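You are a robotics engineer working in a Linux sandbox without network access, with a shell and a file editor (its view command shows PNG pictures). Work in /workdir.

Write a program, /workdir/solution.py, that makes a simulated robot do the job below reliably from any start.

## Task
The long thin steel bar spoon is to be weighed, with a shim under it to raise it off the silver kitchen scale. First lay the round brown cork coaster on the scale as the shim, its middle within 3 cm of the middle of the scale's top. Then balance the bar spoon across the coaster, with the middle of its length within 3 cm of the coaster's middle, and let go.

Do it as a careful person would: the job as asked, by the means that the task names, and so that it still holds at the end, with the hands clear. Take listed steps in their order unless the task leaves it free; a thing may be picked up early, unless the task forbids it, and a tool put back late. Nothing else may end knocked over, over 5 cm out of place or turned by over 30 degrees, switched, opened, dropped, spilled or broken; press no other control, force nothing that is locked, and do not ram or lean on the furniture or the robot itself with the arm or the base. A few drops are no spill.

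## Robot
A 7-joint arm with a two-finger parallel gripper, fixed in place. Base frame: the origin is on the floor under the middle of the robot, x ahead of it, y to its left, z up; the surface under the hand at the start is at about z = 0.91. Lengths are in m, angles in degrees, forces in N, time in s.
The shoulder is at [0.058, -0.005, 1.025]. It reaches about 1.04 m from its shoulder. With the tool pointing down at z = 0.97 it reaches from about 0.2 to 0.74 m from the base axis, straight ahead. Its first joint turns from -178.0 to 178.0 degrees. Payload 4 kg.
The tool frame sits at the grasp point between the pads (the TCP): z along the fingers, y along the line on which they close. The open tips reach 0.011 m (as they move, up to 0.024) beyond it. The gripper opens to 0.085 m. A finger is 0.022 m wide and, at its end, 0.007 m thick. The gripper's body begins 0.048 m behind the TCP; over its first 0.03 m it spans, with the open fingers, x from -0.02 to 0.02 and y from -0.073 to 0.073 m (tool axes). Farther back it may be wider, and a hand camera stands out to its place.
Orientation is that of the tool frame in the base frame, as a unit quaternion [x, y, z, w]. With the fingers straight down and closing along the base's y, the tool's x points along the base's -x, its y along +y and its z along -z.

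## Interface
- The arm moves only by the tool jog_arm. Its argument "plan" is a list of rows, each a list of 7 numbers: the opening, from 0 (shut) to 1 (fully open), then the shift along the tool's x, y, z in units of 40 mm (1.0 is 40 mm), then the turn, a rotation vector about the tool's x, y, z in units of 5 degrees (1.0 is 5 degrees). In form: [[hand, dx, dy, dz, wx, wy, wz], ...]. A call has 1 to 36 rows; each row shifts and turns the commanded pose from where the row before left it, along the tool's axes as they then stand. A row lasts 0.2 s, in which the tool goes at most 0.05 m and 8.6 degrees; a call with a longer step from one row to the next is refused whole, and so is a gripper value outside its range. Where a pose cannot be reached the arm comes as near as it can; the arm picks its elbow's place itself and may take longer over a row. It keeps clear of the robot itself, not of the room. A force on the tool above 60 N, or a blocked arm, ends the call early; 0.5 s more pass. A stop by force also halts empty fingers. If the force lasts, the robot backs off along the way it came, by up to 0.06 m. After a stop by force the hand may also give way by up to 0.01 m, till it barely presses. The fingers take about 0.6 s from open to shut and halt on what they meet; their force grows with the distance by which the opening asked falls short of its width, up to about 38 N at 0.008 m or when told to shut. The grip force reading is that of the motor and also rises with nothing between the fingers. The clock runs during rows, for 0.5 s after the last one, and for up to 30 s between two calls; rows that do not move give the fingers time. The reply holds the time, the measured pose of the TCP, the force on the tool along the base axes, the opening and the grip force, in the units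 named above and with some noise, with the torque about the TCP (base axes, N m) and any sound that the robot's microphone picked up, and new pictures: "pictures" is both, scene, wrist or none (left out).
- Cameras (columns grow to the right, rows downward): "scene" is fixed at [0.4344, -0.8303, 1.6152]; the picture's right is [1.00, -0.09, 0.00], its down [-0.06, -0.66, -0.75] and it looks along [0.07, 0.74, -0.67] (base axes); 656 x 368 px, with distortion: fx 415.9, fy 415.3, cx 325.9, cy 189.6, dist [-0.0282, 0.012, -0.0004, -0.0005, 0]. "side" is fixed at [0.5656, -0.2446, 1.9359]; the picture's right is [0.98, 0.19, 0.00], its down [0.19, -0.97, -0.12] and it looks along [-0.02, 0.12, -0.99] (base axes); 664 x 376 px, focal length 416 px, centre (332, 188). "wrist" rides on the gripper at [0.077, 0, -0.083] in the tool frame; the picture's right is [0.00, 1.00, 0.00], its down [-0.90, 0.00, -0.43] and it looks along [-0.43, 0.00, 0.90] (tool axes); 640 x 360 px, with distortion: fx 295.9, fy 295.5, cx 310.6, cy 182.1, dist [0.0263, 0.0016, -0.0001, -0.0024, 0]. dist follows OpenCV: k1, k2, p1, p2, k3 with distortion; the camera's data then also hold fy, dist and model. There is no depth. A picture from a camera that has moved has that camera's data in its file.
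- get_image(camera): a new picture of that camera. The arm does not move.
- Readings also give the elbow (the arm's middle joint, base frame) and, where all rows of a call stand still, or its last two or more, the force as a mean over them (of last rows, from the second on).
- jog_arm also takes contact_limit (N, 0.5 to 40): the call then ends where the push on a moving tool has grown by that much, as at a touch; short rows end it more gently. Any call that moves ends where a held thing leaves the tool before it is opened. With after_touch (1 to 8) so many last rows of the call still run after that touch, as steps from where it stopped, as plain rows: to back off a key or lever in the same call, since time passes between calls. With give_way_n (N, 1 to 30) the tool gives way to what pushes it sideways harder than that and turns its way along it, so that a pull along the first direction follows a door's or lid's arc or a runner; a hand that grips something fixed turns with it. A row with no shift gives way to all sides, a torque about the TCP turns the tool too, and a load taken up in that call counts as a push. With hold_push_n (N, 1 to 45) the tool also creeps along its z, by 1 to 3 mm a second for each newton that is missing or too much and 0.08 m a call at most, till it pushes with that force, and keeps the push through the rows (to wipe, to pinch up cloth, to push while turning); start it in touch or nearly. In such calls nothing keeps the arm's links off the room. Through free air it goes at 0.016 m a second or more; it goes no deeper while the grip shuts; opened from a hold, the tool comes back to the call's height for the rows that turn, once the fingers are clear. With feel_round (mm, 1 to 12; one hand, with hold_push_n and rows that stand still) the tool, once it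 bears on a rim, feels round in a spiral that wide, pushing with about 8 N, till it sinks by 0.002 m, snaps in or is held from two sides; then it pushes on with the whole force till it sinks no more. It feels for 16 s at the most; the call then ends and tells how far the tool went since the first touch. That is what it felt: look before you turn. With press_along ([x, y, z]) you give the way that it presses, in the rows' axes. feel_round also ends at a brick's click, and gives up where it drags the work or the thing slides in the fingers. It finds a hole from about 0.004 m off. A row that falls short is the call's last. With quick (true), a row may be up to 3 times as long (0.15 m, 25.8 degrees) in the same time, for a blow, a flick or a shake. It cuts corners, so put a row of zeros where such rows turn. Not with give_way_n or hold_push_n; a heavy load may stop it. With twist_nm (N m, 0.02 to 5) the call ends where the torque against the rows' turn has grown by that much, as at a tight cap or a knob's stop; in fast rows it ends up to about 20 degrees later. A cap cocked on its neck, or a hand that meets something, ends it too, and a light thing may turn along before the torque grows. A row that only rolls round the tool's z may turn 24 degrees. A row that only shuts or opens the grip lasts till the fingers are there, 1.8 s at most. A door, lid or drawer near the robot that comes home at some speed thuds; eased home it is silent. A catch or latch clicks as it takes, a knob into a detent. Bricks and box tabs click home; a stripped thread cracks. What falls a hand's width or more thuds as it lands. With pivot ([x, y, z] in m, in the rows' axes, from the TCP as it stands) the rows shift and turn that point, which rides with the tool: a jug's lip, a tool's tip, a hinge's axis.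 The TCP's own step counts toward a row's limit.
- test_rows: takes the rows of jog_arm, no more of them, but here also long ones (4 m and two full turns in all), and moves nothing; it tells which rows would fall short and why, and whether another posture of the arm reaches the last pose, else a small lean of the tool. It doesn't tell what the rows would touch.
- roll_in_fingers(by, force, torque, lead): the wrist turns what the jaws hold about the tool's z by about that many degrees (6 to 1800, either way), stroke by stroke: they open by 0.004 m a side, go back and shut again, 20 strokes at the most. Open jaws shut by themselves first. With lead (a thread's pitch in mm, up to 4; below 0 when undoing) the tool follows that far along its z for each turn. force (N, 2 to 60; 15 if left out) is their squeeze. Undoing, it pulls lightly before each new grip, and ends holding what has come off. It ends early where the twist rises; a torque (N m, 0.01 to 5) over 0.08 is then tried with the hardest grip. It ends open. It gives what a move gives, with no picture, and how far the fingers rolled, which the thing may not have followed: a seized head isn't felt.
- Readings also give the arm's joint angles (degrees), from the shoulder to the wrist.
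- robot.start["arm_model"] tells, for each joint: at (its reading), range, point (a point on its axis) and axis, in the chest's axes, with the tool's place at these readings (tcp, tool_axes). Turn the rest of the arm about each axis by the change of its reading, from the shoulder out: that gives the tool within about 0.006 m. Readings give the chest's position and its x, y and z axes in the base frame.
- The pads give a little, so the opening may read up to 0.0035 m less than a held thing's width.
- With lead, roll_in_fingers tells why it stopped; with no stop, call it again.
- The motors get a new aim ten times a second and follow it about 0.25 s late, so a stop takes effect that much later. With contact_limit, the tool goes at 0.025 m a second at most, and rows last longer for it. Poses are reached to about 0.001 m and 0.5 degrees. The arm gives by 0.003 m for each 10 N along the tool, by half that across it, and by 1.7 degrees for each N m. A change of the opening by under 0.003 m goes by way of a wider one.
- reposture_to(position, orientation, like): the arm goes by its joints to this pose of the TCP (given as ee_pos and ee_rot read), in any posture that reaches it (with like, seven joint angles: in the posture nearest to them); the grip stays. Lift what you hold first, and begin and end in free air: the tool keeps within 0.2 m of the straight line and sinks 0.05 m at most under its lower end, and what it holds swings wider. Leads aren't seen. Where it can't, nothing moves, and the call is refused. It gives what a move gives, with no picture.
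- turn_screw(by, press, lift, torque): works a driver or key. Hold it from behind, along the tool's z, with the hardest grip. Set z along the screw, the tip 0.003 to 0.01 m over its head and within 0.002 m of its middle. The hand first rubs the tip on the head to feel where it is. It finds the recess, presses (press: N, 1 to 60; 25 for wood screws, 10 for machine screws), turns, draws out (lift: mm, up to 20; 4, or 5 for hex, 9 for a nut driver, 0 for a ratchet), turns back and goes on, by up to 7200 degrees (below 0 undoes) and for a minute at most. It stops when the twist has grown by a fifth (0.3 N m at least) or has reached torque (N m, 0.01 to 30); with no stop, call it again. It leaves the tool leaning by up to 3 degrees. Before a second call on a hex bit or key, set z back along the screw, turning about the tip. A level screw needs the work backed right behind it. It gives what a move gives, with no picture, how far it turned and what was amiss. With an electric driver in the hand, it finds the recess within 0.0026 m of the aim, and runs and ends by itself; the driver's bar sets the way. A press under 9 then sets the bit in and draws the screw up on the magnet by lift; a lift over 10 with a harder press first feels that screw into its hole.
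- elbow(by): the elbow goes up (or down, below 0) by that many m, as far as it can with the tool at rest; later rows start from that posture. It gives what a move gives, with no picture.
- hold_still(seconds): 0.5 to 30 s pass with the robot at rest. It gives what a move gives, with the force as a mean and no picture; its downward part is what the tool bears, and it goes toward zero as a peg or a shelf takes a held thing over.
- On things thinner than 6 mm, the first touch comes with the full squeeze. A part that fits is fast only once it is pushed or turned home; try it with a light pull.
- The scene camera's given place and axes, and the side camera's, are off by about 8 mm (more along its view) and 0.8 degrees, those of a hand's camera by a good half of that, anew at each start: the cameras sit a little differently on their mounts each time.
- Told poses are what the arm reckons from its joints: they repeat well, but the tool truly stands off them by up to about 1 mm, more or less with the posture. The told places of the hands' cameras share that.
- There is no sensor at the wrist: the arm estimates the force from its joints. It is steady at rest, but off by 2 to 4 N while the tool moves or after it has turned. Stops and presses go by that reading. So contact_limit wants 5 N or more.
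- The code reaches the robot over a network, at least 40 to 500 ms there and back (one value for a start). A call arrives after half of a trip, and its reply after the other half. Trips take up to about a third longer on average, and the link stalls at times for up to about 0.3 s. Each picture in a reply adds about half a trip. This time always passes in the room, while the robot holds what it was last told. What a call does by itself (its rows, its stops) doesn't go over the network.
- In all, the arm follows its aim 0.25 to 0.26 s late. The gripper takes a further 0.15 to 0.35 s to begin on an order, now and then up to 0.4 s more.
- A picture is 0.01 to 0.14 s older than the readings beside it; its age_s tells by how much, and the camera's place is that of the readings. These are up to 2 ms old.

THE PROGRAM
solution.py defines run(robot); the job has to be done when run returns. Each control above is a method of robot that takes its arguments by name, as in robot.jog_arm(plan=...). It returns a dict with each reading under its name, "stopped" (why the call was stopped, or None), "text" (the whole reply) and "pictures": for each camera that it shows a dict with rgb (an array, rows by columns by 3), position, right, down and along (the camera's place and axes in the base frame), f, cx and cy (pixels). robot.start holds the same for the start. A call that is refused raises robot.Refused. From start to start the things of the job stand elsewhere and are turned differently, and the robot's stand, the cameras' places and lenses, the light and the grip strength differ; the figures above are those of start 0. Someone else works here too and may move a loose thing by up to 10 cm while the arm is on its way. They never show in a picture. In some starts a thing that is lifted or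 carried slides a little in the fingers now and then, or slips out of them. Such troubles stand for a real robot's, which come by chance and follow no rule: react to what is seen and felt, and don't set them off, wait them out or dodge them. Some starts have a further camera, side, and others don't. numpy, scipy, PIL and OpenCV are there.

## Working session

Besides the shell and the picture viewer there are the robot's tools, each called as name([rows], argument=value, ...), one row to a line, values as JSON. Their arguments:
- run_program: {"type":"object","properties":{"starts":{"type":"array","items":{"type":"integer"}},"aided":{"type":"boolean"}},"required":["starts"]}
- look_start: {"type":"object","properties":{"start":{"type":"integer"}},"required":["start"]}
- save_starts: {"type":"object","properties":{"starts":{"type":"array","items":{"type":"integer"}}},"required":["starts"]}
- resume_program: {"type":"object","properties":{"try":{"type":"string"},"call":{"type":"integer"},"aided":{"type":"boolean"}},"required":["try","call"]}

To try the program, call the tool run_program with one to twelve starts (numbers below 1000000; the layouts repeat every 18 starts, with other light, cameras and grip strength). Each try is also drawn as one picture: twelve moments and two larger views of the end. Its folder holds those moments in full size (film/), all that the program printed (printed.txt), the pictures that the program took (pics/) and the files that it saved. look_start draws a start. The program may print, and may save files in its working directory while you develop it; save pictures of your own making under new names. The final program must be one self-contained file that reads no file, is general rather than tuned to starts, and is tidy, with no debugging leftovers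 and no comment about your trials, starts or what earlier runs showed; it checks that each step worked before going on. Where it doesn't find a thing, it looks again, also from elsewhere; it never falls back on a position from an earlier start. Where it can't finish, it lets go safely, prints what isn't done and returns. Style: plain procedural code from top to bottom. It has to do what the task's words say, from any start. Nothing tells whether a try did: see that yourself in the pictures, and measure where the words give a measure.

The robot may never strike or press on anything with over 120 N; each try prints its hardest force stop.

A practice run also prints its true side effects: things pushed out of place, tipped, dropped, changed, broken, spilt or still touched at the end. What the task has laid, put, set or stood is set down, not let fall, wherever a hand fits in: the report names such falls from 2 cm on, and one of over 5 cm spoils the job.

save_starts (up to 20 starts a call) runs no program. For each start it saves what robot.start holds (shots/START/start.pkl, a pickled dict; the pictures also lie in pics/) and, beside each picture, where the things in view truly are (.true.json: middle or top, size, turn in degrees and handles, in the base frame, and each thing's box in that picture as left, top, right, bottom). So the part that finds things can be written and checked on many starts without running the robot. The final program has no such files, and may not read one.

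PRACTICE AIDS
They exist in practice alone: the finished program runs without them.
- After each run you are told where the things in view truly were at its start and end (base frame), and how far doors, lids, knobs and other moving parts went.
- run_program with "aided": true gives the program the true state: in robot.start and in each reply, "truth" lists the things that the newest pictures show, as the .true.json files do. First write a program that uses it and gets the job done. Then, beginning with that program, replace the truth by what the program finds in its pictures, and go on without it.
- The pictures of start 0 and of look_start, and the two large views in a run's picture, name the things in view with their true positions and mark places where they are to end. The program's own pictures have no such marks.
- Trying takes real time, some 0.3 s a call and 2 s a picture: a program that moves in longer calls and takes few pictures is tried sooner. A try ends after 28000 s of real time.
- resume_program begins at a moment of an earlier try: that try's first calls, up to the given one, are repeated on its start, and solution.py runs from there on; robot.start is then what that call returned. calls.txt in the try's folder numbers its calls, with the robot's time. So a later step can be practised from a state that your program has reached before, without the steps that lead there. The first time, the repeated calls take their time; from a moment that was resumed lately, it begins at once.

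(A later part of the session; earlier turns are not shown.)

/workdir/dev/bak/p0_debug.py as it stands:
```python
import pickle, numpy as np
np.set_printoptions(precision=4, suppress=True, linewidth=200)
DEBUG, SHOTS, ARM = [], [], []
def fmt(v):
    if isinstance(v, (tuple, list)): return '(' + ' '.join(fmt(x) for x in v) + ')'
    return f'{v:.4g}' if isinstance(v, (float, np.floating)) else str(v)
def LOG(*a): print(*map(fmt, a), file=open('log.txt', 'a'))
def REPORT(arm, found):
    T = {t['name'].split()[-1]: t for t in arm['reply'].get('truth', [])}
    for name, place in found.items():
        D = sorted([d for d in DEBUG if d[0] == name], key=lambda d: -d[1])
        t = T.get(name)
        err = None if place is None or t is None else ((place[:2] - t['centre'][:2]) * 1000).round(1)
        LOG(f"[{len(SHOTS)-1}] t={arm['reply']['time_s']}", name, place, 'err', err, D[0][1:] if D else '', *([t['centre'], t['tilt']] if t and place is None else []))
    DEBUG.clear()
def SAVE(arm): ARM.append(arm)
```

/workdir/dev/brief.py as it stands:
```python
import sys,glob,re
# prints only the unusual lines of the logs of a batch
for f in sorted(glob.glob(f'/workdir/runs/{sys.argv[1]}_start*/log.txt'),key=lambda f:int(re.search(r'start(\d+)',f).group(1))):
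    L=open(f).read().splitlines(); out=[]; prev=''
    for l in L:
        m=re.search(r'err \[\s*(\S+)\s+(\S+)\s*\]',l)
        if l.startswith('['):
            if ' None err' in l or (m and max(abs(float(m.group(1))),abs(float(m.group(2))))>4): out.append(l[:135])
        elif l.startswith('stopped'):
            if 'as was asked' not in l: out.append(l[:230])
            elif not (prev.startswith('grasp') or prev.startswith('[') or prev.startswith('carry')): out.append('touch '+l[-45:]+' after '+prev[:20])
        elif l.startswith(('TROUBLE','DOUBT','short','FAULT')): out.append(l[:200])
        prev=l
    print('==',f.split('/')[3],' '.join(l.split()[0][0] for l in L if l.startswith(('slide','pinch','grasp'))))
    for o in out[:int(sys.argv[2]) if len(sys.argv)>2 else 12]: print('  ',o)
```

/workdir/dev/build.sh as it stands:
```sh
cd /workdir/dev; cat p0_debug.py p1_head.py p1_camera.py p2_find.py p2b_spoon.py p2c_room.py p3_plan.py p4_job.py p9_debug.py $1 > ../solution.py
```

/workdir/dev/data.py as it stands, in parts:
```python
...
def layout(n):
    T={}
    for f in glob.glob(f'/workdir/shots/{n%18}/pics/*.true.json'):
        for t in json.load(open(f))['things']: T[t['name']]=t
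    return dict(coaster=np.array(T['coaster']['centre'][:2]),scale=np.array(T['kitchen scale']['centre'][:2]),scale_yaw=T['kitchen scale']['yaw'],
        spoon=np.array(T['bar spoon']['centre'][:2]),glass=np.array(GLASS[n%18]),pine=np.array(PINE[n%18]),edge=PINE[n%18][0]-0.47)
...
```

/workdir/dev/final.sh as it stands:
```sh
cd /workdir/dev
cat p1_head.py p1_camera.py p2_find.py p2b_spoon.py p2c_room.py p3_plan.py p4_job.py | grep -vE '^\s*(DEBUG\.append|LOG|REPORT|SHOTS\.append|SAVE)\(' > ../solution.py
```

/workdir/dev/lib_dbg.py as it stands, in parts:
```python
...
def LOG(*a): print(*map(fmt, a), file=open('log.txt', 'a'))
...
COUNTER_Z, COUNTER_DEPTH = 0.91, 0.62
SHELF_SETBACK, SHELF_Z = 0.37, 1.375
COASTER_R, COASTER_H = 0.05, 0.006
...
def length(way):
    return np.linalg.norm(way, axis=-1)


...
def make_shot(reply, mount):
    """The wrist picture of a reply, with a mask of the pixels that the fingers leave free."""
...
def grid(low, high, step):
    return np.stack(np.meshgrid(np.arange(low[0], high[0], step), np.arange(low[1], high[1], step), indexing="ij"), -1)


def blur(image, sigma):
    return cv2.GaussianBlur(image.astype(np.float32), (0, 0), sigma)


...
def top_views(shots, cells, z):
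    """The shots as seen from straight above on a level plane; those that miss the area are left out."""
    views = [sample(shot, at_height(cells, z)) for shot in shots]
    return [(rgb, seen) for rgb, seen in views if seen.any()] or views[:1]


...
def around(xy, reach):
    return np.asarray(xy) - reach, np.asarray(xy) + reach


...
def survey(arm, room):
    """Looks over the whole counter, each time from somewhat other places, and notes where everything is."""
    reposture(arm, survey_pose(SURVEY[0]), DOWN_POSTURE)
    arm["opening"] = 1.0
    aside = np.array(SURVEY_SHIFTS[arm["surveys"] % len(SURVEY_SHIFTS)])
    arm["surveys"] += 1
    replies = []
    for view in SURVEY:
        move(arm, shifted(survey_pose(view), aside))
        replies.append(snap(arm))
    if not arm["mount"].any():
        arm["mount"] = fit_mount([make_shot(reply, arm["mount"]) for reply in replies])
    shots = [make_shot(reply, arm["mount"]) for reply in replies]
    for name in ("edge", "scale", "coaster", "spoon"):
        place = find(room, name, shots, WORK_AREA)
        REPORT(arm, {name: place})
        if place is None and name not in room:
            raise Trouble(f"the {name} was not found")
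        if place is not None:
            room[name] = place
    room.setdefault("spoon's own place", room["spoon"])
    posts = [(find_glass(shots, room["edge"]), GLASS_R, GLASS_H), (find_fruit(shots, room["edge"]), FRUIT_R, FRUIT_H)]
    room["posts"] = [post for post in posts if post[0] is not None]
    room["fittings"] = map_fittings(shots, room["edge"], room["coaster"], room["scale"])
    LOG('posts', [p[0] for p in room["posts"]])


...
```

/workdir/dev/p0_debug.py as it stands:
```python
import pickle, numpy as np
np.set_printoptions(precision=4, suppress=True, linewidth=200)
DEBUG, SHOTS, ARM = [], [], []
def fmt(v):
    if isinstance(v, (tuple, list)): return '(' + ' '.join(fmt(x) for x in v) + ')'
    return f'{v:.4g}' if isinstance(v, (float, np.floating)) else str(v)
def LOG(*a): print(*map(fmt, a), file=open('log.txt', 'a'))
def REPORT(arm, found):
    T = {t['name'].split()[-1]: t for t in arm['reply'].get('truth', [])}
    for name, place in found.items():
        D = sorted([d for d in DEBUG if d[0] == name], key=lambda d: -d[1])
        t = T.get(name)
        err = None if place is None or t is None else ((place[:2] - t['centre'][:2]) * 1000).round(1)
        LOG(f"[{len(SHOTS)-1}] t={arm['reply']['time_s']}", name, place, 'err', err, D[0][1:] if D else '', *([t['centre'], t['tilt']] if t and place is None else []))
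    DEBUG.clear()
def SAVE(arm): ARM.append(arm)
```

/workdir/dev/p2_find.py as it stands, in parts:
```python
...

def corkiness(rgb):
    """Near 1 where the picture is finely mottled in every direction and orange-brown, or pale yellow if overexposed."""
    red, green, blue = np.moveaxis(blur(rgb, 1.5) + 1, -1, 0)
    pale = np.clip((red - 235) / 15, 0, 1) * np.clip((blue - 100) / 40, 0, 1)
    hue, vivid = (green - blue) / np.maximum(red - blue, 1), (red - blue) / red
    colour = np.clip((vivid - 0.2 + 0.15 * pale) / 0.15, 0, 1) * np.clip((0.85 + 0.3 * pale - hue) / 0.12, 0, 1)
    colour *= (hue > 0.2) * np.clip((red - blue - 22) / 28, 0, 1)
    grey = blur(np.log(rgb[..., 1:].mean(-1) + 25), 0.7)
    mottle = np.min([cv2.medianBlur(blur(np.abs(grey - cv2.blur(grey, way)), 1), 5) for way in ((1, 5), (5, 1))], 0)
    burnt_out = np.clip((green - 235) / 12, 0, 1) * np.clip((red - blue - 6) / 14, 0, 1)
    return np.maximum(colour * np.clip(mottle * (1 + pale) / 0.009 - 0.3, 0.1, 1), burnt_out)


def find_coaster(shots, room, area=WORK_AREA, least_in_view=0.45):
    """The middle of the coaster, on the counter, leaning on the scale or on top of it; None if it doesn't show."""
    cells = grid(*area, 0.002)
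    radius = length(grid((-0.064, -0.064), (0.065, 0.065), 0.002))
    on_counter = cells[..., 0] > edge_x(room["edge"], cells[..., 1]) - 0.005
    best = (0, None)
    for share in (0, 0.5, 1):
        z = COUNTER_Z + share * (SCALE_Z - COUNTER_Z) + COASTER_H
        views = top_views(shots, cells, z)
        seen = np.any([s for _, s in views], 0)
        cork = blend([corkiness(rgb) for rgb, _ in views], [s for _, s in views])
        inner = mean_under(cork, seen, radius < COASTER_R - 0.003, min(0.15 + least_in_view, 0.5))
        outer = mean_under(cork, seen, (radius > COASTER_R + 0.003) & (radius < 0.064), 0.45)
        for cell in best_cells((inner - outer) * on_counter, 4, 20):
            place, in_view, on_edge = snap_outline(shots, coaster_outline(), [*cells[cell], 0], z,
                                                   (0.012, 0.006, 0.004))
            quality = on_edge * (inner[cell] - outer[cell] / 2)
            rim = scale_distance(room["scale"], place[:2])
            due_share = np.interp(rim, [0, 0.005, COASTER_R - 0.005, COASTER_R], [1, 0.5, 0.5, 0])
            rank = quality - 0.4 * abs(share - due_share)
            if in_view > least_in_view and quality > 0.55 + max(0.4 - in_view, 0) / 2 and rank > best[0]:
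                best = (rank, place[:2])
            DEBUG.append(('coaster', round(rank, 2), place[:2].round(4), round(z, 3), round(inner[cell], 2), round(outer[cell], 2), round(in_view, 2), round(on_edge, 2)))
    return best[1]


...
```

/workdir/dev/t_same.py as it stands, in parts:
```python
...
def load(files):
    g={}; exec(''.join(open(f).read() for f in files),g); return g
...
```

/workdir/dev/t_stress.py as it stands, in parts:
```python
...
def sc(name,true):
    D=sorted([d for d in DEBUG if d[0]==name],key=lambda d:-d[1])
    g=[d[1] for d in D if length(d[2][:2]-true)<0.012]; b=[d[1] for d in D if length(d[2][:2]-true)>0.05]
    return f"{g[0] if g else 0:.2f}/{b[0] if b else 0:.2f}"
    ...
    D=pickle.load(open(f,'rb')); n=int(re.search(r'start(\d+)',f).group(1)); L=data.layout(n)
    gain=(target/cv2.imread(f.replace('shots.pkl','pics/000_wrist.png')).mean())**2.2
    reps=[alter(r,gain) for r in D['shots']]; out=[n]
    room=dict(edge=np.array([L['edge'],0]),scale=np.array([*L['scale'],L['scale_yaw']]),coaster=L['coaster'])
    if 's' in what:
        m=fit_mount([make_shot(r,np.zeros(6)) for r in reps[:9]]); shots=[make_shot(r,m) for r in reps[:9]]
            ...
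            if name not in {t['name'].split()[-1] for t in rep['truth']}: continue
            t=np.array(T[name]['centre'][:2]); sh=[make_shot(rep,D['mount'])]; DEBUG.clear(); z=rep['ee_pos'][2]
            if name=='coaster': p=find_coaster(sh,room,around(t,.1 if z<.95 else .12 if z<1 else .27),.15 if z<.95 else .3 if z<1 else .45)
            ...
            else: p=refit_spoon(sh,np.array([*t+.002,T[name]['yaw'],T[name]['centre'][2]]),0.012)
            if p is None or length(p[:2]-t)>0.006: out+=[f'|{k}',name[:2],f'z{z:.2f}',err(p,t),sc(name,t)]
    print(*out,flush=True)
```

```bash
cd /workdir/dev; python brief.py 027; for n in 112 232 211 258 241 244; do echo -n "$n: "; grep " coaster \[" ../runs/027_start$n/log.txt | sed -E 's/.*\] \(([0-9.-]+) \[[^]]*\] [0-9.]+ ([0-9.]+) ([0-9.]+).*/\1(\2,\3)/' | tr '\n' ' '; echo -n " | spoon "; grep " spoon \[" ../runs/027_start$n/log.txt | sed -E 's/.*\] \(([0-9.-]+) \[.*/\1/' | tr '\n' ' '; echo; done
cat > t_col.py <<'EOF'
exec(open('lib_dbg.py').read())
import glob,re,data
for f in sorted(glob.glob('/workdir/runs/01[79]_start*/shots.pkl')+glob.glob('/workdir/runs/027_start*/shots.pkl')):
    D=pickle.load(open(f,'rb')); n=int(re.search(r'start(\d+)',f).group(1)); L=data.layout(n)
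    shots=[make_shot(r,D['mount']) for r in D['shots'][:9]]
    cells=grid((L['edge'],-0.3),(L['edge']+.5,0.1),0.004); V=top_views(shots,cells,COUNTER_Z)
    stone=np.median(np.vstack([blur(rgb,1.5)[s] for rgb,s in V]),0)
    V=top_views(shots,grid(*around(L['coaster'],0.03),0.002),0.916); co=np.median(np.vstack([rgb[s] for rgb,s in V]),0)
    mo=[]
    for rgb,s in V:
        grey = blur(np.log(rgb[..., 1:].mean(-1) + 25), 0.7)
        mo.append(np.min([cv2.medianBlur(blur(np.abs(grey - cv2.blur(grey, way)), 1), 5) for way in ((1, 5), (5, 1))], 0)[s])
    print(n,'stone',stone.round(),(stone/stone[1]).round(2)[::2],'cork',co.round(),(co/co[1]/(stone/stone[1])).round(2)[::2],'mottle',np.median(np.concatenate(mo)).round(4))
EOF
python t_col.py
```

```text
== 027_start112 s p g
   [9] t=66.6 scale None err None (0.84 [ 0.4679 -0.3762 84.832 ] 0.84 0.59 1) (0.467 -0.377 0.919) 0
   [12] t=95.2 scale None err None (0.64 [ 0.5034 -0.3798 84.679 ] 0.8 0.68 0.8) (0.467 -0.377 0.919) 0
== 027_start211 s p g
== 027_start232 s p g g
   [9] t=67.9 scale None err None (0.67 [ 0.4791 -0.2544 16.0847] 0.67 0.68 1) (0.479 -0.256 0.919) 0
   [12] t=95.2 scale None err None (0.7 [ 0.4789 -0.2549 16.3697] 0.7 0.62 1) (0.479 -0.256 0.919) 0
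== 027_start241 s s p g
   [9] t=64.6 scale None err None (0.15 [  0.5653  -0.2836 125.6851] 0.28 0.69 0.52) (0.455 -0.347 0.919) 0
   [12] t=92.2 scale None err None (0.26 [ 0.4515 -0.3132  8.6672] 0.43 0.64 0.6) (0.455 -0.347 0.919) 0
== 027_start244 s s p g
   [9] t=67.0 scale None err None (0.33 [ 0.5489 -0.2709 23.2926] 0.33 0.34 0.98) (0.55 -0.276 0.919) 0
   [11] t=81.8 coaster None err None (0.27 [0.5542 0.0004] 0.916 0.48 0.02 0.21 0.56) (0.528 -0.011 0.913) 0
   DOUBT coaster None [ 0.5806 -0.0343] None
== 027_start258 s s p g
   touch the tool got [ 0.4551 -0.0959  0.9264] 0.0852 after slide [ 0.4027 -0.09
   [10] t=84.4 scale None err None (0.82 [ 0.4838 -0.3548 16.8202] 0.82 0.58 1) (0.485 -0.356 0.919) 0
112: 0.84(0.99,0.29) 0.85(1,0.29) 1(1,0) 0.79(1,0.4) 0.91(1,0.17) 0.9(1,0.2) 0.9(1,0.18)  | spoon 0.47 0.23 0.18 
232: 0.97(1,0.06) 0.99(1,0.03) 1(1,0) 0.92(1,0.16) 0.97(1,0.05) 0.96(1,0.06) 0.85(0.97,0.15) 0.88(1,0.13)  | spoon 0.59 0.41 0.56 0.25 
211: 0.99(1,0.01) 1(1,0) 1(1,0) 0.92(0.98,0.05) 0.97(0.98,0) 0.75(0.93,0) 0.97(0.98,0.01)  | spoon 0.59 0.44 0.18 
258: 0.79(1,0.42) 0.84(1,0.31) 0.83(1,0.33) 0.99(1,0.02) 0.81(1,0.37) 0.88(1,0.23) 0.79(1,0.41) 0.83(1,0.3)  | spoon 0.52 0.49 0.31 
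241: 0.7(0.96,0.14) 0.94(0.98,0.08) [11] t=82.0 coaster [ 0.6184 -0.2459] err [-0.6  0.1] (1 [ 0.6184 -0.2459] 0.916 1 -0 0.22 1) 0.94(0.98,0.08) 1(1,0) 0.86(0.98,0.23) 0.94(0.99,0.07) 0.83(0.99,0.16) 0.91(0.99,0.14)  | spoon 0.64 0.35 0.25 
244: 0.93(1,0.15) 0.91(1,0.18) 0.91(1,0.18) 1(1,0.01) 0.91(1,0.18) 0.87(1,0.22) 0.82(0.99,0.24) 0.87(1,0.21)  | spoon 0.48 0.52 0.36 
72 stone [64. 53. 38.] [1.2  0.72] cork [221. 181. 111.] [1.02 0.85] mottle 0.0175
74 stone [64. 57. 46.] [1.11 0.8 ] cork [213. 178. 109.] [1.08 0.77] mottle 0.0232
75 stone [55. 41. 29.] [1.34 0.71] cork [211. 156.  90.] [1.01 0.81] mottle 0.0221
76 stone [61. 51. 39.] [1.21 0.77] cork [213. 168. 102.] [1.05 0.79] mottle 0.0195
77 stone [51. 41. 30.] [1.23 0.73] cork [189. 144.  82.] [1.06 0.78] mottle 0.0228
78 stone [53. 45. 36.] [1.17 0.78] cork [198. 165. 107.] [1.03 0.83] mottle 0.0186
79 stone [66. 56. 44.] [1.17 0.79] cork [213. 177. 112.] [1.03 0.81] mottle 0.0165
80 stone [58. 48. 37.] [1.2  0.77] cork [213. 170. 102.] [1.04 0.78] mottle 0.0249
82 stone [61. 52. 39.] [1.17 0.75] cork [199. 161.  96.] [1.05 0.8 ] mottle 0.0164
83 stone [71. 62. 48.] [1.16 0.77] cork [224. 184. 114.] [1.06 0.81] mottle 0.0167
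84 stone [71. 61. 50.] [1.15 0.81] cork [233. 205. 149.] [0.99 0.9 ] mottle 0.0108
85 stone [50. 45. 36.] [1.12 0.79] cork [184. 157. 100.] [1.05 0.81] mottle 0.0184
86 stone [55. 46. 31.] [1.21 0.67] cork [211. 159.  85.] [1.1  0.79] mottle 0.0255
87 stone [57. 46. 33.] [1.22 0.7 ] cork [213. 173. 108.] [1.01 0.89] mottle 0.0181
88 stone [57. 46. 36.] [1.24 0.77] cork [215. 167. 103.] [1.04 0.8 ] mottle 0.0172
89 stone [56. 49. 43.] [1.15 0.88] cork [196. 159. 107.] [1.07 0.77] mottle 0.0173
91 stone [55. 46. 34.] [1.2  0.75] cork [227. 180. 109.] [1.05 0.82] mottle 0.0193
99 stone [58. 49. 39.] [1.2 0.8] cork [221. 175. 110.] [1.06 0.78] mottle 0.0234
112 stone [85. 69. 55.] [1.23 0.8 ] cork [252. 224. 147.] [0.92 0.83] mottle 0.0128
211 stone [57. 51. 48.] [1.11 0.94] cork [216. 179. 127.] [1.09 0.75] mottle 0.0182
232 stone [54. 43. 33.] [1.25 0.76] cork [180. 145.  92.] [0.99 0.83] mottle 0.0177
241 stone [56. 47. 34.] [1.2  0.73] cork [198. 158.  92.] [1.05 0.8 ] mottle 0.0143
244 stone [66. 53. 38.] [1.25 0.73] cork [201. 157.  91.] [1.03 0.8 ] mottle 0.0216
258 stone [64. 49. 34.] [1.31 0.7 ] cork [233. 178. 107.] [1.   0.86] mottle 0.0186
```

```bash
cd /workdir/dev && python - <<'EOF'
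s=open('p2_find.py').read()
old=s[s.index('def corkiness'):s.index('def find_coaster')]
new='''def colour_gain(shots):
    """Factors for red, green and blue that take out exposure and colour cast, judged by the counter's stone."""
    views = top_views(shots, grid((0.43, -0.3), (0.85, 0.05), 0.004), COUNTER_Z)
    return STONE_RGB / np.maximum(np.median(np.vstack([blur(rgb, 1.5)[seen] for rgb, seen in views]), 0), 1)


def corkiness(rgb, gain):
    """Near 1 where the picture is finely mottled in every direction and orange-brown, or pale yellow if overexposed."""
    raw = blur(rgb, 1.5) + 1
    red, green, blue = np.moveaxis(raw * gain, -1, 0)
    pale = np.clip((raw[..., 0] - 235) / 15, 0, 1) * np.clip((raw[..., 2] - 80) / 40, 0, 1)
    hue, vivid = (green - blue) / np.maximum(red - blue, 1), (red - blue) / red
    colour = np.clip((vivid - 0.2 + 0.15 * pale) / 0.15, 0, 1) * np.clip((0.85 + 0.5 * pale - hue) / 0.12, 0, 1)
    colour *= (hue > 0.2) * np.clip((np.maximum(red, green) - blue - 22) / 28, 0, 1)
    grey = blur(np.log(rgb[..., 1:].mean(-1) + 25), 0.7)
    mottle = np.min([cv2.medianBlur(blur(np.abs(grey - cv2.blur(grey, way)), 1), 5) for way in ((1, 5), (5, 1))], 0)
    burnt_out = np.clip((raw[..., 1] - 235) / 12, 0, 1) * np.clip((raw[..., 0] - raw[..., 2] - 6) / 14, 0, 1)
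    return np.maximum(colour * np.clip(mottle * (1 + pale) / 0.008 - 0.3, 0.1, 1), burnt_out)


'''
s=s.replace(old,new).replace('corkiness(rgb) for','corkiness(rgb, room["gain"]) for')
open('p2_find.py','w').write(s)
s=open('p1_head.py').read()
s=s.replace("SHELF_SETBACK, SHELF_Z =","STONE_RGB = np.array([58, 48, 37])\nSHELF_SETBACK, SHELF_Z =")
open('p1_head.py','w').write(s)
s=open('p4_job.py').read()
old='''    shots = [make_shot(reply, arm["mount"]) for reply in replies]
    for name'''
assert old in s
s=s.replace(old,'''    shots = [make_shot(reply, arm["mount"]) for reply in replies]
    room["gain"] = colour_gain(shots)
    for name''')
open('p4_job.py','w').write(s)
s=open('t_stress.py').read()
s=s.replace("    if 's' in what:","    room['gain']=colour_gain([make_shot(r,D['mount']) for r in reps[:9]])\n    if 's' in what:")
s=s.replace("t=np.array(T[name]['centre'][:2]); sh=","if name!='coaster': continue\n            t=np.array(T[name]['centre'][:2]); sh=")
s=s.replace("glob.glob('/workdir/runs/01[79]_start*/shots.pkl')","glob.glob('/workdir/runs/01[79]_start*/shots.pkl')+(glob.glob('/workdir/runs/02[07]_start*/shots.pkl') if not target else [])")
s=s.replace("mean())**2.2\n","mean())**2.2 or 1\n").replace("    print(*out,flush=True)","    print(*out,end='; ',flush=True)")
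s=s.replace("            if p is None or length(p[:2]-t)>0.006:","            ALL.append([float(x) for x in sc(name,t).split('/')])\n            if p is None or length(p[:2]-t)>0.006:").replace("rng=np","ALL=[]\nrng=np")
s+="A=np.array(ALL); print('\\n singles',len(A),'true pct',np.percentile(A[:,0],[2,5,10,50]).round(2),'false top',np.sort(A[:,1])[-4:])\n"
open('t_stress.py','w').write(s)
EOF
sh build.sh; cp ../solution.py lib_dbg.py
(timeout 575 python t_stress.py 85 "[0.9,1,1.14]" 0.8 cr > o_cool.txt 2>&1; timeout 300 python t_stress.py 130 "[1,1,1]" 0 cr > o_bright.txt 2>&1 ) & timeout 280 python t_stress.py 100 "[1.1,1,0.88]" 0.8 cr > o_warm.txt 2>&1; timeout 290 python t_stress.py 0 "[1,1,1]" 0 cr > o_plain.txt 2>&1; wait; for f in cool warm bright plain; do echo "== $f"; cat o_$f.txt; done
```

```text
== cool
72 co 2 0.95/0.40; 74 co 1 0.98/0.45 |10 co z0.92 8 0.80/0.34; 75 co 1 0.96/0.46; 76 co 1 0.95/0.44; 77 co 0 0.95/0.44; 78 co 0 0.94/0.38; 79 co 1 0.79/0.31; 80 co 1 0.97/0.42; 82 co 2 0.96/0.46; 83 co 1 0.94/0.30; 84 co 2 0.73/0.48; 85 co 1 0.96/0.43; 86 co 1 0.92/0.38; 87 co 2 0.96/0.40; 88 co 1 0.94/0.37; 89 co 2 0.91/0.45; 91 co 2 0.94/0.37; 99 co 2 0.77/0.37; 
 singles 147 true pct [0.79 0.83 0.86 0.93] false top [0.5  0.51 0.52 0.55]
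== warm
72 co 1 0.92/0.33; 74 co 1 0.98/0.29; 75 co 1 0.84/0.36; 76 co 1 0.93/0.31; 77 co 0 0.94/0.44; 78 co 0 0.93/0.25; 79 co 1 0.82/0.26; 80 co 1 0.96/0.41; 82 co 2 0.93/0.18; 83 co 1 0.97/0.27; 84 co 2 0.91/0.43; 85 co 1 0.96/0.42; 86 co 1 0.89/0.38; 87 co 2 0.94/0.37; 88 co 1 0.91/0.28; 89 co 2 0.92/0.45; 91 co 2 0.94/0.46; 99 co 2 0.77/0.32; 
 singles 147 true pct [0.72 0.77 0.8  0.89] false top [0.48 0.49 0.52 0.55]
== bright
72 co 2 0.93/0.32; 74 co 1 0.99/0.34 |10 co z0.92 7 0.83/0.05; 75 co 1 0.93/0.29; 76 co 1 0.93/0.23; 77 co 0 0.93/0.28; 78 co 0 0.93/0.37; 79 co 1 0.84/0.26; 80 co 1 0.95/0.23; 82 co 2 0.95/0.45; 83 co 1 0.97/0.27; 84 co 2 0.86/0.37; 85 co 1 0.96/0.34; 86 co 1 0.90/0.22; 87 co 2 0.93/0.18; 88 co 1 0.92/0.25; 89 co 2 0.93/0.36; 91 co 2 0.94/0.32; 99 co 2 0.77/0.25; 
 singles 147 true pct [0.6  0.65 0.71 0.87] false top [0.43 0.47 0.49 0.5 ]
== plain
72 co 1 0.97/0.40; 74 co 1 0.98/0.45 |10 co z0.92 7 0.83/0.34; 75 co 2 0.97/0.46; 76 co 1 0.96/0.43; 77 co 0 0.96/0.43; 78 co 0 0.96/0.41; 79 co 1 0.86/0.30; 80 co 1 0.97/0.44; 82 co 2 0.97/0.47; 83 co 1 0.98/0.23; 84 co 2 0.89/0.47; 85 co 1 0.97/0.46; 86 co 1 0.93/0.42; 87 co 2 0.97/0.41; 88 co 1 0.96/0.38; 89 co 2 0.93/0.44; 91 co 2 0.96/0.41; 99 co 2 0.77/0.42; 0 co 1 0.97/0.46; 15 co 0 0.97/0.46 |27 co z0.92 12 0.76/0.25; 16 co 0 0.96/0.35; 2 co 1 0.98/0.42; 3 co 1 0.97/0.47 |22 co z0.94 11 0.80/-0.11 |24 co z0.94 11 0.78/0.21; 5 co 3 0.95/0.49; 112 co 1 0.95/0.26; 211 co 0 0.96/0.51; 232 co 1 0.97/0.27; 241 co 1 0.71/0.32; 244 co 2 0.98/0.24; 258 co 1 0.96/0.36; 
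 singles 273 true pct [0.76 0.82 0.85 0.93] false top [0.45 0.48 0.49 0.56]
```

```bash
cd /workdir/dev && sh final.sh && cd .. && grep -nE "DEBUG|LOG|REPORT|SHOTS|SAVE|truth|pickle|open\(" solution.py; awk 'length>120{print NR": "length}' solution.py; python -c "import solution; print('imports')"; md5sum solution.py; cp solution.py dev/final_a.py
```

```text
imports
a749692f2d8bc010bccf15f7d319e5f0  solution.py
```

run_program(starts=[117,118,119,120,121,122,123,124,125])

```text
start 117: the program ran to its end; ended at 194 s after 75 calls; force stops 0; side effects: none; picture: runs/028_start117/film.png
truly, at the start (base frame, m): coaster middle [0.85, 0.068, 0.913], turned -180.0 degrees; kitchen scale middle [0.55, -0.374, 0.919], turned -46.0 degrees; bar spoon middle [0.715, -0.033, 0.914], turned 0.0 degrees; kitchen scale tare button middle [0.527, -0.473, 0.929], slid to -0.0 (shut 0.0, open 0.002)
truly, at the end (base frame, m): coaster middle [0.55, -0.373, 0.931], turned 155.0 degrees; kitchen scale middle [0.55, -0.374, 0.919], turned -46.0 degrees; bar spoon middle [0.552, -0.373, 0.936], turned -25.0 degrees; kitchen scale tare button middle [0.527, -0.473, 0.929], slid to -0.0 (shut 0.0, open 0.002); pineapple middle [0.85, -0.33, 1.045], turned -90.0 degrees; tall glass middle [0.81, -0.09, 0.985], turned -90.0 degrees
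truly, parts that move: kitchen scale tare button slides from 0 (shut) to 2 (open) mm: -0 at the start, -0 to -0 on the way, -0 at the end; tap spout turns from 0 (shut) to 60 (open) degrees: 0 at the start, 0 to 0 on the way, 0 at the end; tap lever turns from 0 (shut) to 40 (open) degrees: 0 at the start, 0 to 0 on the way, 0 at the end; top back bar drawer slides from 0 (shut) to 475 (open) mm: 0 at the start, 0 to 0 on the way, 0 at the end
Done: the coaster lies on the middle of the scale, with the spoon balanced across it.

start 118: the program ran to its end; ended at 176 s after 69 calls; force stops 0; side effects: none; picture: runs/028_start118/film.png
truly, at the start (base frame, m): coaster middle [0.579, -0.033, 0.913], turned -117.0 degrees; kitchen scale middle [0.55, -0.276, 0.919], turned -157.0 degrees; bar spoon middle [0.645, 0.065, 0.914], turned 0.0 degrees; kitchen scale tare button middle [0.465, -0.219, 0.929], slid to -0.0 (shut 0.0, open 0.002)
truly, at the end (base frame, m): coaster middle [0.549, -0.276, 0.931], turned -131.0 degrees; kitchen scale middle [0.55, -0.276, 0.919], turned -157.0 degrees; bar spoon middle [0.548, -0.275, 0.936], turned 0.0 degrees; kitchen scale tare button middle [0.465, -0.219, 0.929], slid to -0.0 (shut 0.0, open 0.002); tall glass middle [0.731, -0.09, 0.985], turned -90.0 degrees; pineapple middle [0.85, -0.33, 1.045], turned -90.0 degrees
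truly, parts that move: kitchen scale tare button slides from 0 (shut) to 2 (open) mm: -0 at the start, -0 to -0 on the way, -0 at the end; tap spout turns from 0 (shut) to 60 (open) degrees: 0 at the start, 0 to 0 on the way, 0 at the end; tap lever turns from 0 (shut) to 40 (open) degrees: 0 at the start, 0 to 0 on the way, 0 at the end
Done: the coaster lies on the middle of the scale, with the spoon balanced across it.

start 119: the program ran to its end; ended at 293 s after 134 calls; force stops 0; side effects: none; picture: runs/028_start119/film.png
truly, at the start (base frame, m): coaster middle [0.484, -0.058, 0.913], turned -18.0 degrees; kitchen scale middle [0.476, -0.342, 0.919], turned 49.0 degrees; bar spoon middle [0.602, 0.096, 0.914], turned 0.0 degrees; tall glass middle [0.679, -0.09, 0.985], turned -90.0 degrees; kitchen scale tare button middle [0.577, -0.357, 0.929], slid to -0.0 (shut 0.0, open 0.002); top back bar drawer middle [0.625, -0.193, 0.787], slid to 0.0 (shut 0.0, open 0.475)
truly, at the end (base frame, m): coaster middle [0.489, -0.337, 0.931], turned -30.0 degrees; kitchen scale middle [0.476, -0.342, 0.919], turned 49.0 degrees; bar spoon middle [0.487, -0.337, 0.936], turned 24.0 degrees; kitchen scale tare button middle [0.577, -0.357, 0.929], slid to -0.0 (shut 0.0, open 0.002); tall glass middle [0.679, -0.09, 0.985], turned -90.0 degrees; pineapple middle [0.85, -0.33, 1.045], turned -90.0 degrees
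truly, parts that move: kitchen scale tare button slides from 0 (shut) to 2 (open) mm: -0 at the start, -0 to -0 on the way, -0 at the end; top back bar drawer slides from 0 (shut) to 475 (open) mm: 0 at the start, 0 to 0 on the way, 0 at the end; tap spout turns from 0 (shut) to 60 (open) degrees: 0 at the start, 0 to 0 on the way, 0 at the end; tap lever turns from 0 (shut) to 40 (open) degrees: 0 at the start, 0 to 0 on the way, 0 at the end
A step did not work: a move was stopped: stopped in row 4: the held thing left the tool; the commanded pose is now the measured one
The hand did not get clear: a move was stopped: stopped in row 1: the held thing left the tool; the commanded pose is now the measured one
A step did not work: a move was stopped: stopped in row 9: the held thing left the tool; the commanded pose is now the measured one
Done: the coaster lies on the middle of the scale, with the spoon balanced across it.

start 120: the program ran to its end; ended at 182 s after 74 calls; force stops 0; side effects: none; picture: runs/028_start120/film.png
truly, at the start (base frame, m): coaster middle [0.382, -0.032, 0.913], turned 59.0 degrees; kitchen scale middle [0.535, -0.292, 0.919], turned 136.0 degrees; bar spoon middle [0.52, 0.152, 0.914], turned 0.0 degrees; kitchen scale tare button middle [0.555, -0.192, 0.929], slid to -0.0 (shut 0.0, open 0.002); tall glass middle [0.686, -0.04, 0.985], turned -90.0 degrees
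truly, at the end (base frame, m): coaster middle [0.534, -0.293, 0.931], turned 40.0 degrees; kitchen scale middle [0.535, -0.292, 0.919], turned 136.0 degrees; bar spoon middle [0.534, -0.292, 0.936], turned -20.0 degrees; kitchen scale tare button middle [0.555, -0.192, 0.929], slid to -0.0 (shut 0.0, open 0.002); pineapple middle [0.8, -0.28, 1.045], turned -90.0 degrees; tall glass middle [0.686, -0.04, 0.985], turned -90.0 degrees; top back bar drawer middle [0.575, -0.143, 0.787], slid to 0.0 (shut 0.0, open 0.475)
truly, parts that move: kitchen scale tare button slides from 0 (shut) to 2 (open) mm: -0 at the start, -0 to -0 on the way, -0 at the end; top back bar drawer slides from 0 (shut) to 475 (open) mm: 0 at the start, 0 to 0 on the way, 0 at the end; tap spout turns from 0 (shut) to 60 (open) degrees: 0 at the start, 0 to 0 on the way, 0 at the end; second back bar drawer slides from 0 (shut) to 475 (open) mm: 0 at the start, 0 to 0 on the way, 0 at the end; third back bar drawer slides from 0 (shut) to 475 (open) mm: 0 at the start, 0 to 0 on the way, 0 at the end; tap lever turns from 0 (shut) to 40 (open) degrees: 0 at the start, 0 to 0 on the way, 0 at the end
Done: the coaster lies on the middle of the scale, with the spoon balanced across it.

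start 121: the program ran to its end; ended at 334 s after 139 calls; force stops 0; side effects: none; picture: runs/028_start121/film.png
truly, at the start (base frame, m): coaster middle [0.557, -0.042, 0.913], turned -68.0 degrees; kitchen scale middle [0.481, -0.306, 0.919], turned 27.0 degrees; bar spoon middle [0.564, 0.117, 0.914], turned 0.0 degrees
truly, at the end (base frame, m): coaster middle [0.483, -0.307, 0.931], turned -70.0 degrees; kitchen scale middle [0.481, -0.306, 0.919], turned 27.0 degrees; bar spoon middle [0.48, -0.306, 0.936], turned 5.0 degrees; kitchen scale tare button middle [0.569, -0.358, 0.929], slid to -0.0 (shut 0.0, open 0.002); top back bar drawer middle [0.625, -0.193, 0.787], slid to 0.0 (shut 0.0, open 0.475); pineapple middle [0.85, -0.33, 1.045], turned -90.0 degrees; tall glass middle [0.77, -0.056, 0.985], turned -90.0 degrees
truly, parts that move: kitchen scale tare button slides from 0 (shut) to 2 (open) mm: -0 at the start, -0 to -0 on the way, -0 at the end; tap spout turns from 0 (shut) to 60 (open) degrees: 0 at the start, 0 to 0 on the way, 0 at the end; top back bar drawer slides from 0 (shut) to 475 (open) mm: 0 at the start, 0 to 0 on the way, 0 at the end; second back bar drawer slides from 0 (shut) to 475 (open) mm: 0 at the start, 0 to 0 on the way, 0 at the end; tap lever turns from 0 (shut) to 40 (open) degrees: 0 at the start, 0 to 0 on the way, 0 at the end
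A step did not work: a move was stopped: stopped in row 1: the held thing left the tool; the commanded pose is now the measured one
A step did not work: a move was stopped: stopped in row 1: the held thing left the tool; the commanded pose is now the measured one
Done: the coaster lies on the middle of the scale, with the spoon balanced across it.

start 122: the program ran to its end; ended at 266 s after 104 calls; force stops 0; side effects: none; picture: runs/028_start122/film.png
truly, at the start (base frame, m): coaster middle [0.763, -0.122, 0.913], turned 159.0 degrees; kitchen scale middle [0.424, -0.423, 0.919], turned 103.0 degrees; bar spoon middle [0.648, 0.043, 0.914], turned 0.0 degrees
truly, at the end (base frame, m): coaster middle [0.423, -0.423, 0.931], turned 129.0 degrees; kitchen scale middle [0.424, -0.423, 0.919], turned 103.0 degrees; bar spoon middle [0.422, -0.421, 0.936], turned -55.0 degrees; kitchen scale tare button middle [0.495, -0.35, 0.929], slid to -0.0 (shut 0.0, open 0.002); tall glass middle [0.72, -0.265, 0.985], turned -90.0 degrees; top back bar drawer middle [0.575, -0.243, 0.787], slid to 0.0 (shut 0.0, open 0.475); pineapple middle [0.8, -0.38, 1.045], turned -90.0 degrees
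truly, parts that move: kitchen scale tare button slides from 0 (shut) to 2 (open) mm: -0 at the start, -0 to -0 on the way, -0 at the end; tap spout turns from 0 (shut) to 60 (open) degrees: 0 at the start, 0 to 0 on the way, 0 at the end; tap lever turns from 0 (shut) to 40 (open) degrees: 0 at the start, 0 to 0 on the way, 0 at the end; top back bar drawer slides from 0 (shut) to 475 (open) mm: 0 at the start, 0 to 0 on the way, 0 at the end; second back bar drawer slides from 0 (shut) to 475 (open) mm: 0 at the start, 0 to 0 on the way, 0 at the end
Done: the coaster lies on the middle of the scale, with the spoon balanced across it.

start 123: the program ran to its end; ended at 212 s after 79 calls; force stops 0; side effects: none; picture: runs/028_start123/film.png
truly, at the start (base frame, m): coaster middle [0.497, 0.094, 0.913], turned 99.0 degrees; kitchen scale middle [0.632, -0.119, 0.919], turned 114.0 degrees; bar spoon middle [0.684, 0.186, 0.914], turned 0.0 degrees; kitchen scale tare button middle [0.687, -0.033, 0.929], slid to -0.0 (shut 0.0, open 0.002)
truly, at the end (base frame, m): coaster middle [0.631, -0.121, 0.931], turned 85.0 degrees; kitchen scale middle [0.632, -0.119, 0.919], turned 114.0 degrees; bar spoon middle [0.631, -0.121, 0.936], turned -40.0 degrees; kitchen scale tare button middle [0.687, -0.033, 0.929], slid to -0.0 (shut 0.0, open 0.002); tall glass middle [0.82, 0.0, 0.985], turned -90.0 degrees; top back bar drawer middle [0.675, -0.142, 0.787], slid to 0.0 (shut 0.0, open 0.475); pineapple middle [0.9, -0.28, 1.045], turned -90.0 degrees
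truly, parts that move: kitchen scale tare button slides from 0 (shut) to 2 (open) mm: -0 at the start, -0 to -0 on the way, -0 at the end; top back bar drawer slides from 0 (shut) to 475 (open) mm: 0 at the start, 0 to 0 on the way, 0 at the end; second back bar drawer slides from 0 (shut) to 475 (open) mm: 0 at the start, 0 to 0 on the way, 0 at the end; tap spout turns from 0 (shut) to 60 (open) degrees: 0 at the start, 0 to 0 on the way, 0 at the end; tap lever turns from 0 (shut) to 40 (open) degrees: 0 at the start, 0 to 0 on the way, 0 at the end
Done: the coaster lies on the middle of the scale, with the spoon balanced across it.

start 124: the program ran to its end; ended at 170 s after 69 calls; force stops 0; side effects: none; picture: runs/028_start124/film.png
truly, at the start (base frame, m): coaster middle [0.479, -0.037, 0.913], turned 29.0 degrees; kitchen scale middle [0.479, -0.256, 0.919], turned 16.0 degrees; bar spoon middle [0.481, 0.107, 0.914], turned 0.0 degrees; tall glass middle [0.72, -0.051, 0.985], turned -90.0 degrees; top back bar drawer middle [0.575, -0.193, 0.787], slid to 0.0 (shut 0.0, open 0.475); kitchen scale tare button middle [0.556, -0.323, 0.929], slid to -0.0 (shut 0.0, open 0.002)
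truly, at the end (base frame, m): coaster middle [0.478, -0.257, 0.931], turned 24.0 degrees; kitchen scale middle [0.479, -0.256, 0.919], turned 16.0 degrees; bar spoon middle [0.475, -0.256, 0.936], turned 0.0 degrees; kitchen scale tare button middle [0.556, -0.323, 0.929], slid to -0.0 (shut 0.0, open 0.002); top back bar drawer middle [0.575, -0.193, 0.787], slid to 0.0 (shut 0.0, open 0.475); tall glass middle [0.72, -0.051, 0.985], turned -90.0 degrees; pineapple middle [0.8, -0.33, 1.045], turned -90.0 degrees
truly, parts that move: top back bar drawer slides from 0 (shut) to 475 (open) mm: 0 at the start, 0 to 0 on the way, 0 at the end; kitchen scale tare button slides from 0 (shut) to 2 (open) mm: -0 at the start, -0 to -0 on the way, -0 at the end; tap lever turns from 0 (shut) to 40 (open) degrees: 0 at the start, 0 to 0 on the way, 0 at the end; tap spout turns from 0 (shut) to 60 (open) degrees: 0 at the start, 0 to 0 on the way, 0 at the end; second back bar drawer slides from 0 (shut) to 475 (open) mm: 0 at the start, 0 to 0 on the way, 0 at the end
Done: the coaster lies on the middle of the scale, with the spoon balanced across it.

start 125: the program ran to its end; ended at 252 s after 105 calls; force stops 0; side effects: none; picture: runs/028_start125/film.png
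truly, at the start (base frame, m): coaster middle [0.754, -0.176, 0.913], turned -138.0 degrees; kitchen scale middle [0.52, -0.326, 0.919], turned -15.0 degrees; bar spoon middle [0.743, 0.088, 0.914], turned 0.0 degrees
truly, at the end (base frame, m): coaster middle [0.525, -0.324, 0.931], turned -168.0 degrees; kitchen scale middle [0.52, -0.326, 0.919], turned -15.0 degrees; bar spoon middle [0.524, -0.323, 0.936], turned 1.0 degrees; kitchen scale tare button middle [0.551, -0.423, 0.929], slid to -0.0 (shut 0.0, open 0.002); top back bar drawer middle [0.675, -0.193, 0.787], slid to 0.0 (shut 0.0, open 0.475); pineapple middle [0.9, -0.33, 1.045], turned -90.0 degrees
truly, parts that move: kitchen scale tare button slides from 0 (shut) to 2 (open) mm: -0 at the start, -0 to -0 on the way, -0 at the end; tap spout turns from 0 (shut) to 60 (open) degrees: 0 at the start, 0 to 0 on the way, 0 at the end; top back bar drawer slides from 0 (shut) to 475 (open) mm: 0 at the start, 0 to 0 on the way, 0 at the end; second back bar drawer slides from 0 (shut) to 475 (open) mm: 0 at the start, 0 to 0 on the way, 0 at the end; third back bar drawer slides from 0 (shut) to 475 (open) mm: 0 at the start, 0 to 0 on the way, 0 at the end; tap lever turns from 0 (shut) to 40 (open) degrees: 0 at the start, 0 to 0 on the way, 0 at the end
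A step did not work: a move was stopped: stopped in row 11: the held thing left the tool; the commanded pose is now the measured one
Done: the coaster lies on the middle of the scale, with the spoon balanced across it.
```

View /workdir/runs/028_start119/film.png

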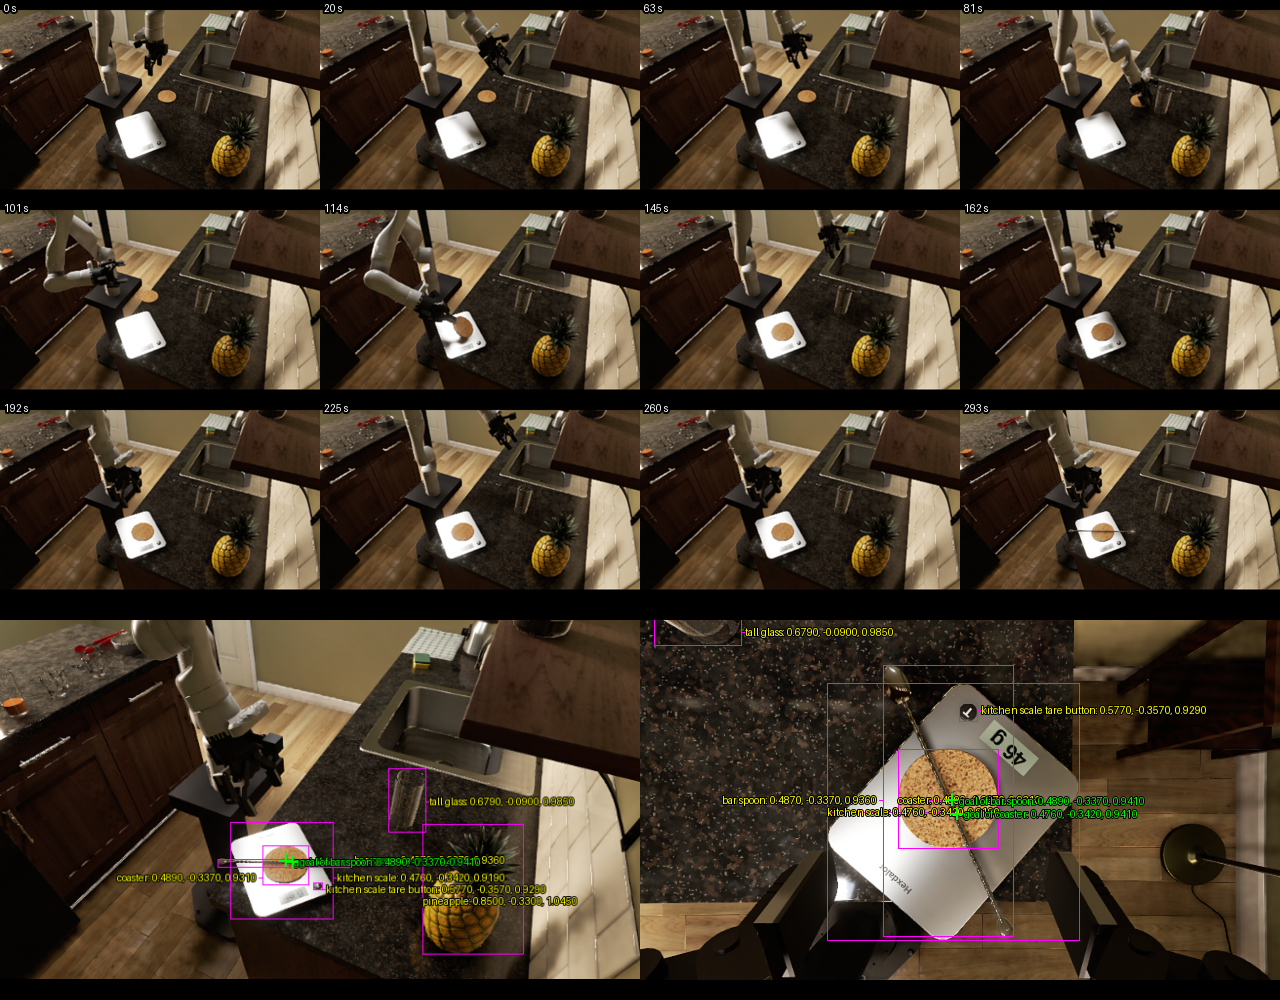

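```bash
cd /workdir/runs; for n in 119 121 125; do echo "== $n"; awk '{printf "%s:%s%s ", $1, $2, ($4=="jog_arm"?"":"R")}' 028_start$n/calls.txt | tr ' ' '\n' | grep R | tr '\n' ' '; echo; ls 028_start$n/pics | grep wrist.png | cut -c1-3 | tr '\n' ' '; echo; done; ls 028_start119
```

```text
== 119
1:9.6R 39:100.8R 53:137.3R 65:159.4R 97:216.6R 
000 004 006 009 011 014 016 018 021 023 026 035 040 048 059 070 073 084 087 089 091 094 096 098 100 103 106 108 122 124 126 128 131 133 135 137 140 143 145 154 162 
== 121
1:7.1R 32:97.9R 46:137.0R 70:185.3R 102:254.7R 
000 004 006 009 011 014 017 019 022 024 028 033 041 052 064 069 076 079 093 095 097 100 102 104 107 109 111 114 116 130 132 134 136 139 141 143 145 147 150 152 161 169 
== 125
1:8.9R 40:110.8R 54:146.6R 68:172.6R 
000 004 006 009 011 014 016 019 021 023 027 032 037 042 049 061 072 075 089 091 093 095 098 100 102 105 107 110 112 121 129 
calls.txt
film
film.png
pics
printed.txt
solution.py
```

```bash
cd /workdir/dev; cat > x_trace.py <<'EOF'
import traceback
_jog = jog
def jog(arm, rows, **options):
    before = arm["reply"]["width"]
    r = _jog(arm, rows, **options)
    if r and 'left the tool' in arm["reply"]["stopped"]:
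        LOG('TRACE', [f.name for f in traceback.extract_stack()[-6:-1]], 'opening', arm["opening"], 'width', before, arm["reply"]["width"], arm["reply"]["time_s"], arm["reply"]["text"][-200:].replace('\n', ' '))
    return r
EOF
sh build.sh x_trace.py
```

```text
(no output)
```

run_program(starts=[119,121], aided=true)

```text
start 119: the program ran to its end; ended at 295 s after 129 calls; force stops 0; side effects: none; picture: runs/029_start119/film.png
truly, at the start (base frame, m): coaster middle [0.484, -0.058, 0.913], turned -18.0 degrees; kitchen scale middle [0.476, -0.342, 0.919], turned 49.0 degrees; bar spoon middle [0.602, 0.096, 0.914], turned 0.0 degrees; tall glass middle [0.679, -0.09, 0.985], turned -90.0 degrees; kitchen scale tare button middle [0.577, -0.357, 0.929], slid to -0.0 (shut 0.0, open 0.002); top back bar drawer middle [0.625, -0.193, 0.787], slid to 0.0 (shut 0.0, open 0.475)
truly, at the end (base frame, m): coaster middle [0.482, -0.338, 0.931], turned -32.0 degrees; kitchen scale middle [0.476, -0.342, 0.919], turned 49.0 degrees; bar spoon middle [0.483, -0.342, 0.936], turned 25.0 degrees; kitchen scale tare button middle [0.577, -0.357, 0.929], slid to -0.0 (shut 0.0, open 0.002); tall glass middle [0.679, -0.09, 0.985], turned -90.0 degrees; pineapple middle [0.85, -0.33, 1.045], turned -90.0 degrees
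truly, parts that move: kitchen scale tare button slides from 0 (shut) to 2 (open) mm: -0 at the start, -0 to -0 on the way, -0 at the end; top back bar drawer slides from 0 (shut) to 475 (open) mm: 0 at the start, 0 to 0 on the way, 0 at the end; tap spout turns from 0 (shut) to 60 (open) degrees: 0 at the start, 0 to 0 on the way, 0 at the end; tap lever turns from 0 (shut) to 40 (open) degrees: 0 at the start, 0 to 0 on the way, 0 at the end
A step did not work: a move was stopped: stopped in row 1: the held thing left the tool; the commanded pose is now the measured one
A step did not work: a move was stopped: stopped in row 10: the held thing left the tool; the commanded pose is now the measured one
Done: the coaster lies on the middle of the scale, with the spoon balanced across it.

start 121: the program ran to its end; ended at 1071 s after 338 calls; force stops 0; side effects: none; picture: runs/029_start121/film.png
truly, at the start (base frame, m): coaster middle [0.557, -0.042, 0.913], turned -68.0 degrees; kitchen scale middle [0.481, -0.306, 0.919], turned 27.0 degrees; bar spoon middle [0.564, 0.117, 0.914], turned 0.0 degrees
truly, at the end (base frame, m): coaster middle [0.482, -0.307, 0.931], turned -74.0 degrees; kitchen scale middle [0.481, -0.306, 0.919], turned 27.0 degrees; bar spoon middle [0.476, -0.227, 0.93], turned 1.0 degrees; kitchen scale tare button middle [0.569, -0.358, 0.929], slid to -0.0 (shut 0.0, open 0.002); top back bar drawer middle [0.625, -0.193, 0.787], slid to 0.0 (shut 0.0, open 0.475); tall glass middle [0.77, -0.056, 0.985], turned -90.0 degrees
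truly, parts that move: kitchen scale tare button slides from 0 (shut) to 2 (open) mm: -0 at the start, -0 to -0 on the way, -0 at the end; tap spout turns from 0 (shut) to 60 (open) degrees: 0 at the start, 0 to 0 on the way, 0 at the end; top back bar drawer slides from 0 (shut) to 475 (open) mm: 0 at the start, 0 to 0 on the way, 0 at the end; second back bar drawer slides from 0 (shut) to 475 (open) mm: 0 at the start, 0 to 0 on the way, 0 at the end; tap lever turns from 0 (shut) to 40 (open) degrees: 0 at the start, 0 to 0 on the way, 0 at the end
A step did not work: a move was stopped: stopped in row 20: the held thing left the tool; the commanded pose is now the measured one
A step did not work: the spoon is not where it was
A step did not work: the spoon is not where it was
A step did not work: the spoon is not where it was
A step did not work: the spoon is not where it was
A step did not work: the spoon is not where it was
A step did not work: the spoon is not where it was
A step did not work: the spoon is not where it was
A step did not work: the spoon is not where it was
A step did not work: the spoon is not where it was
Not done: the spoon is not seen balanced across the coaster.
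```

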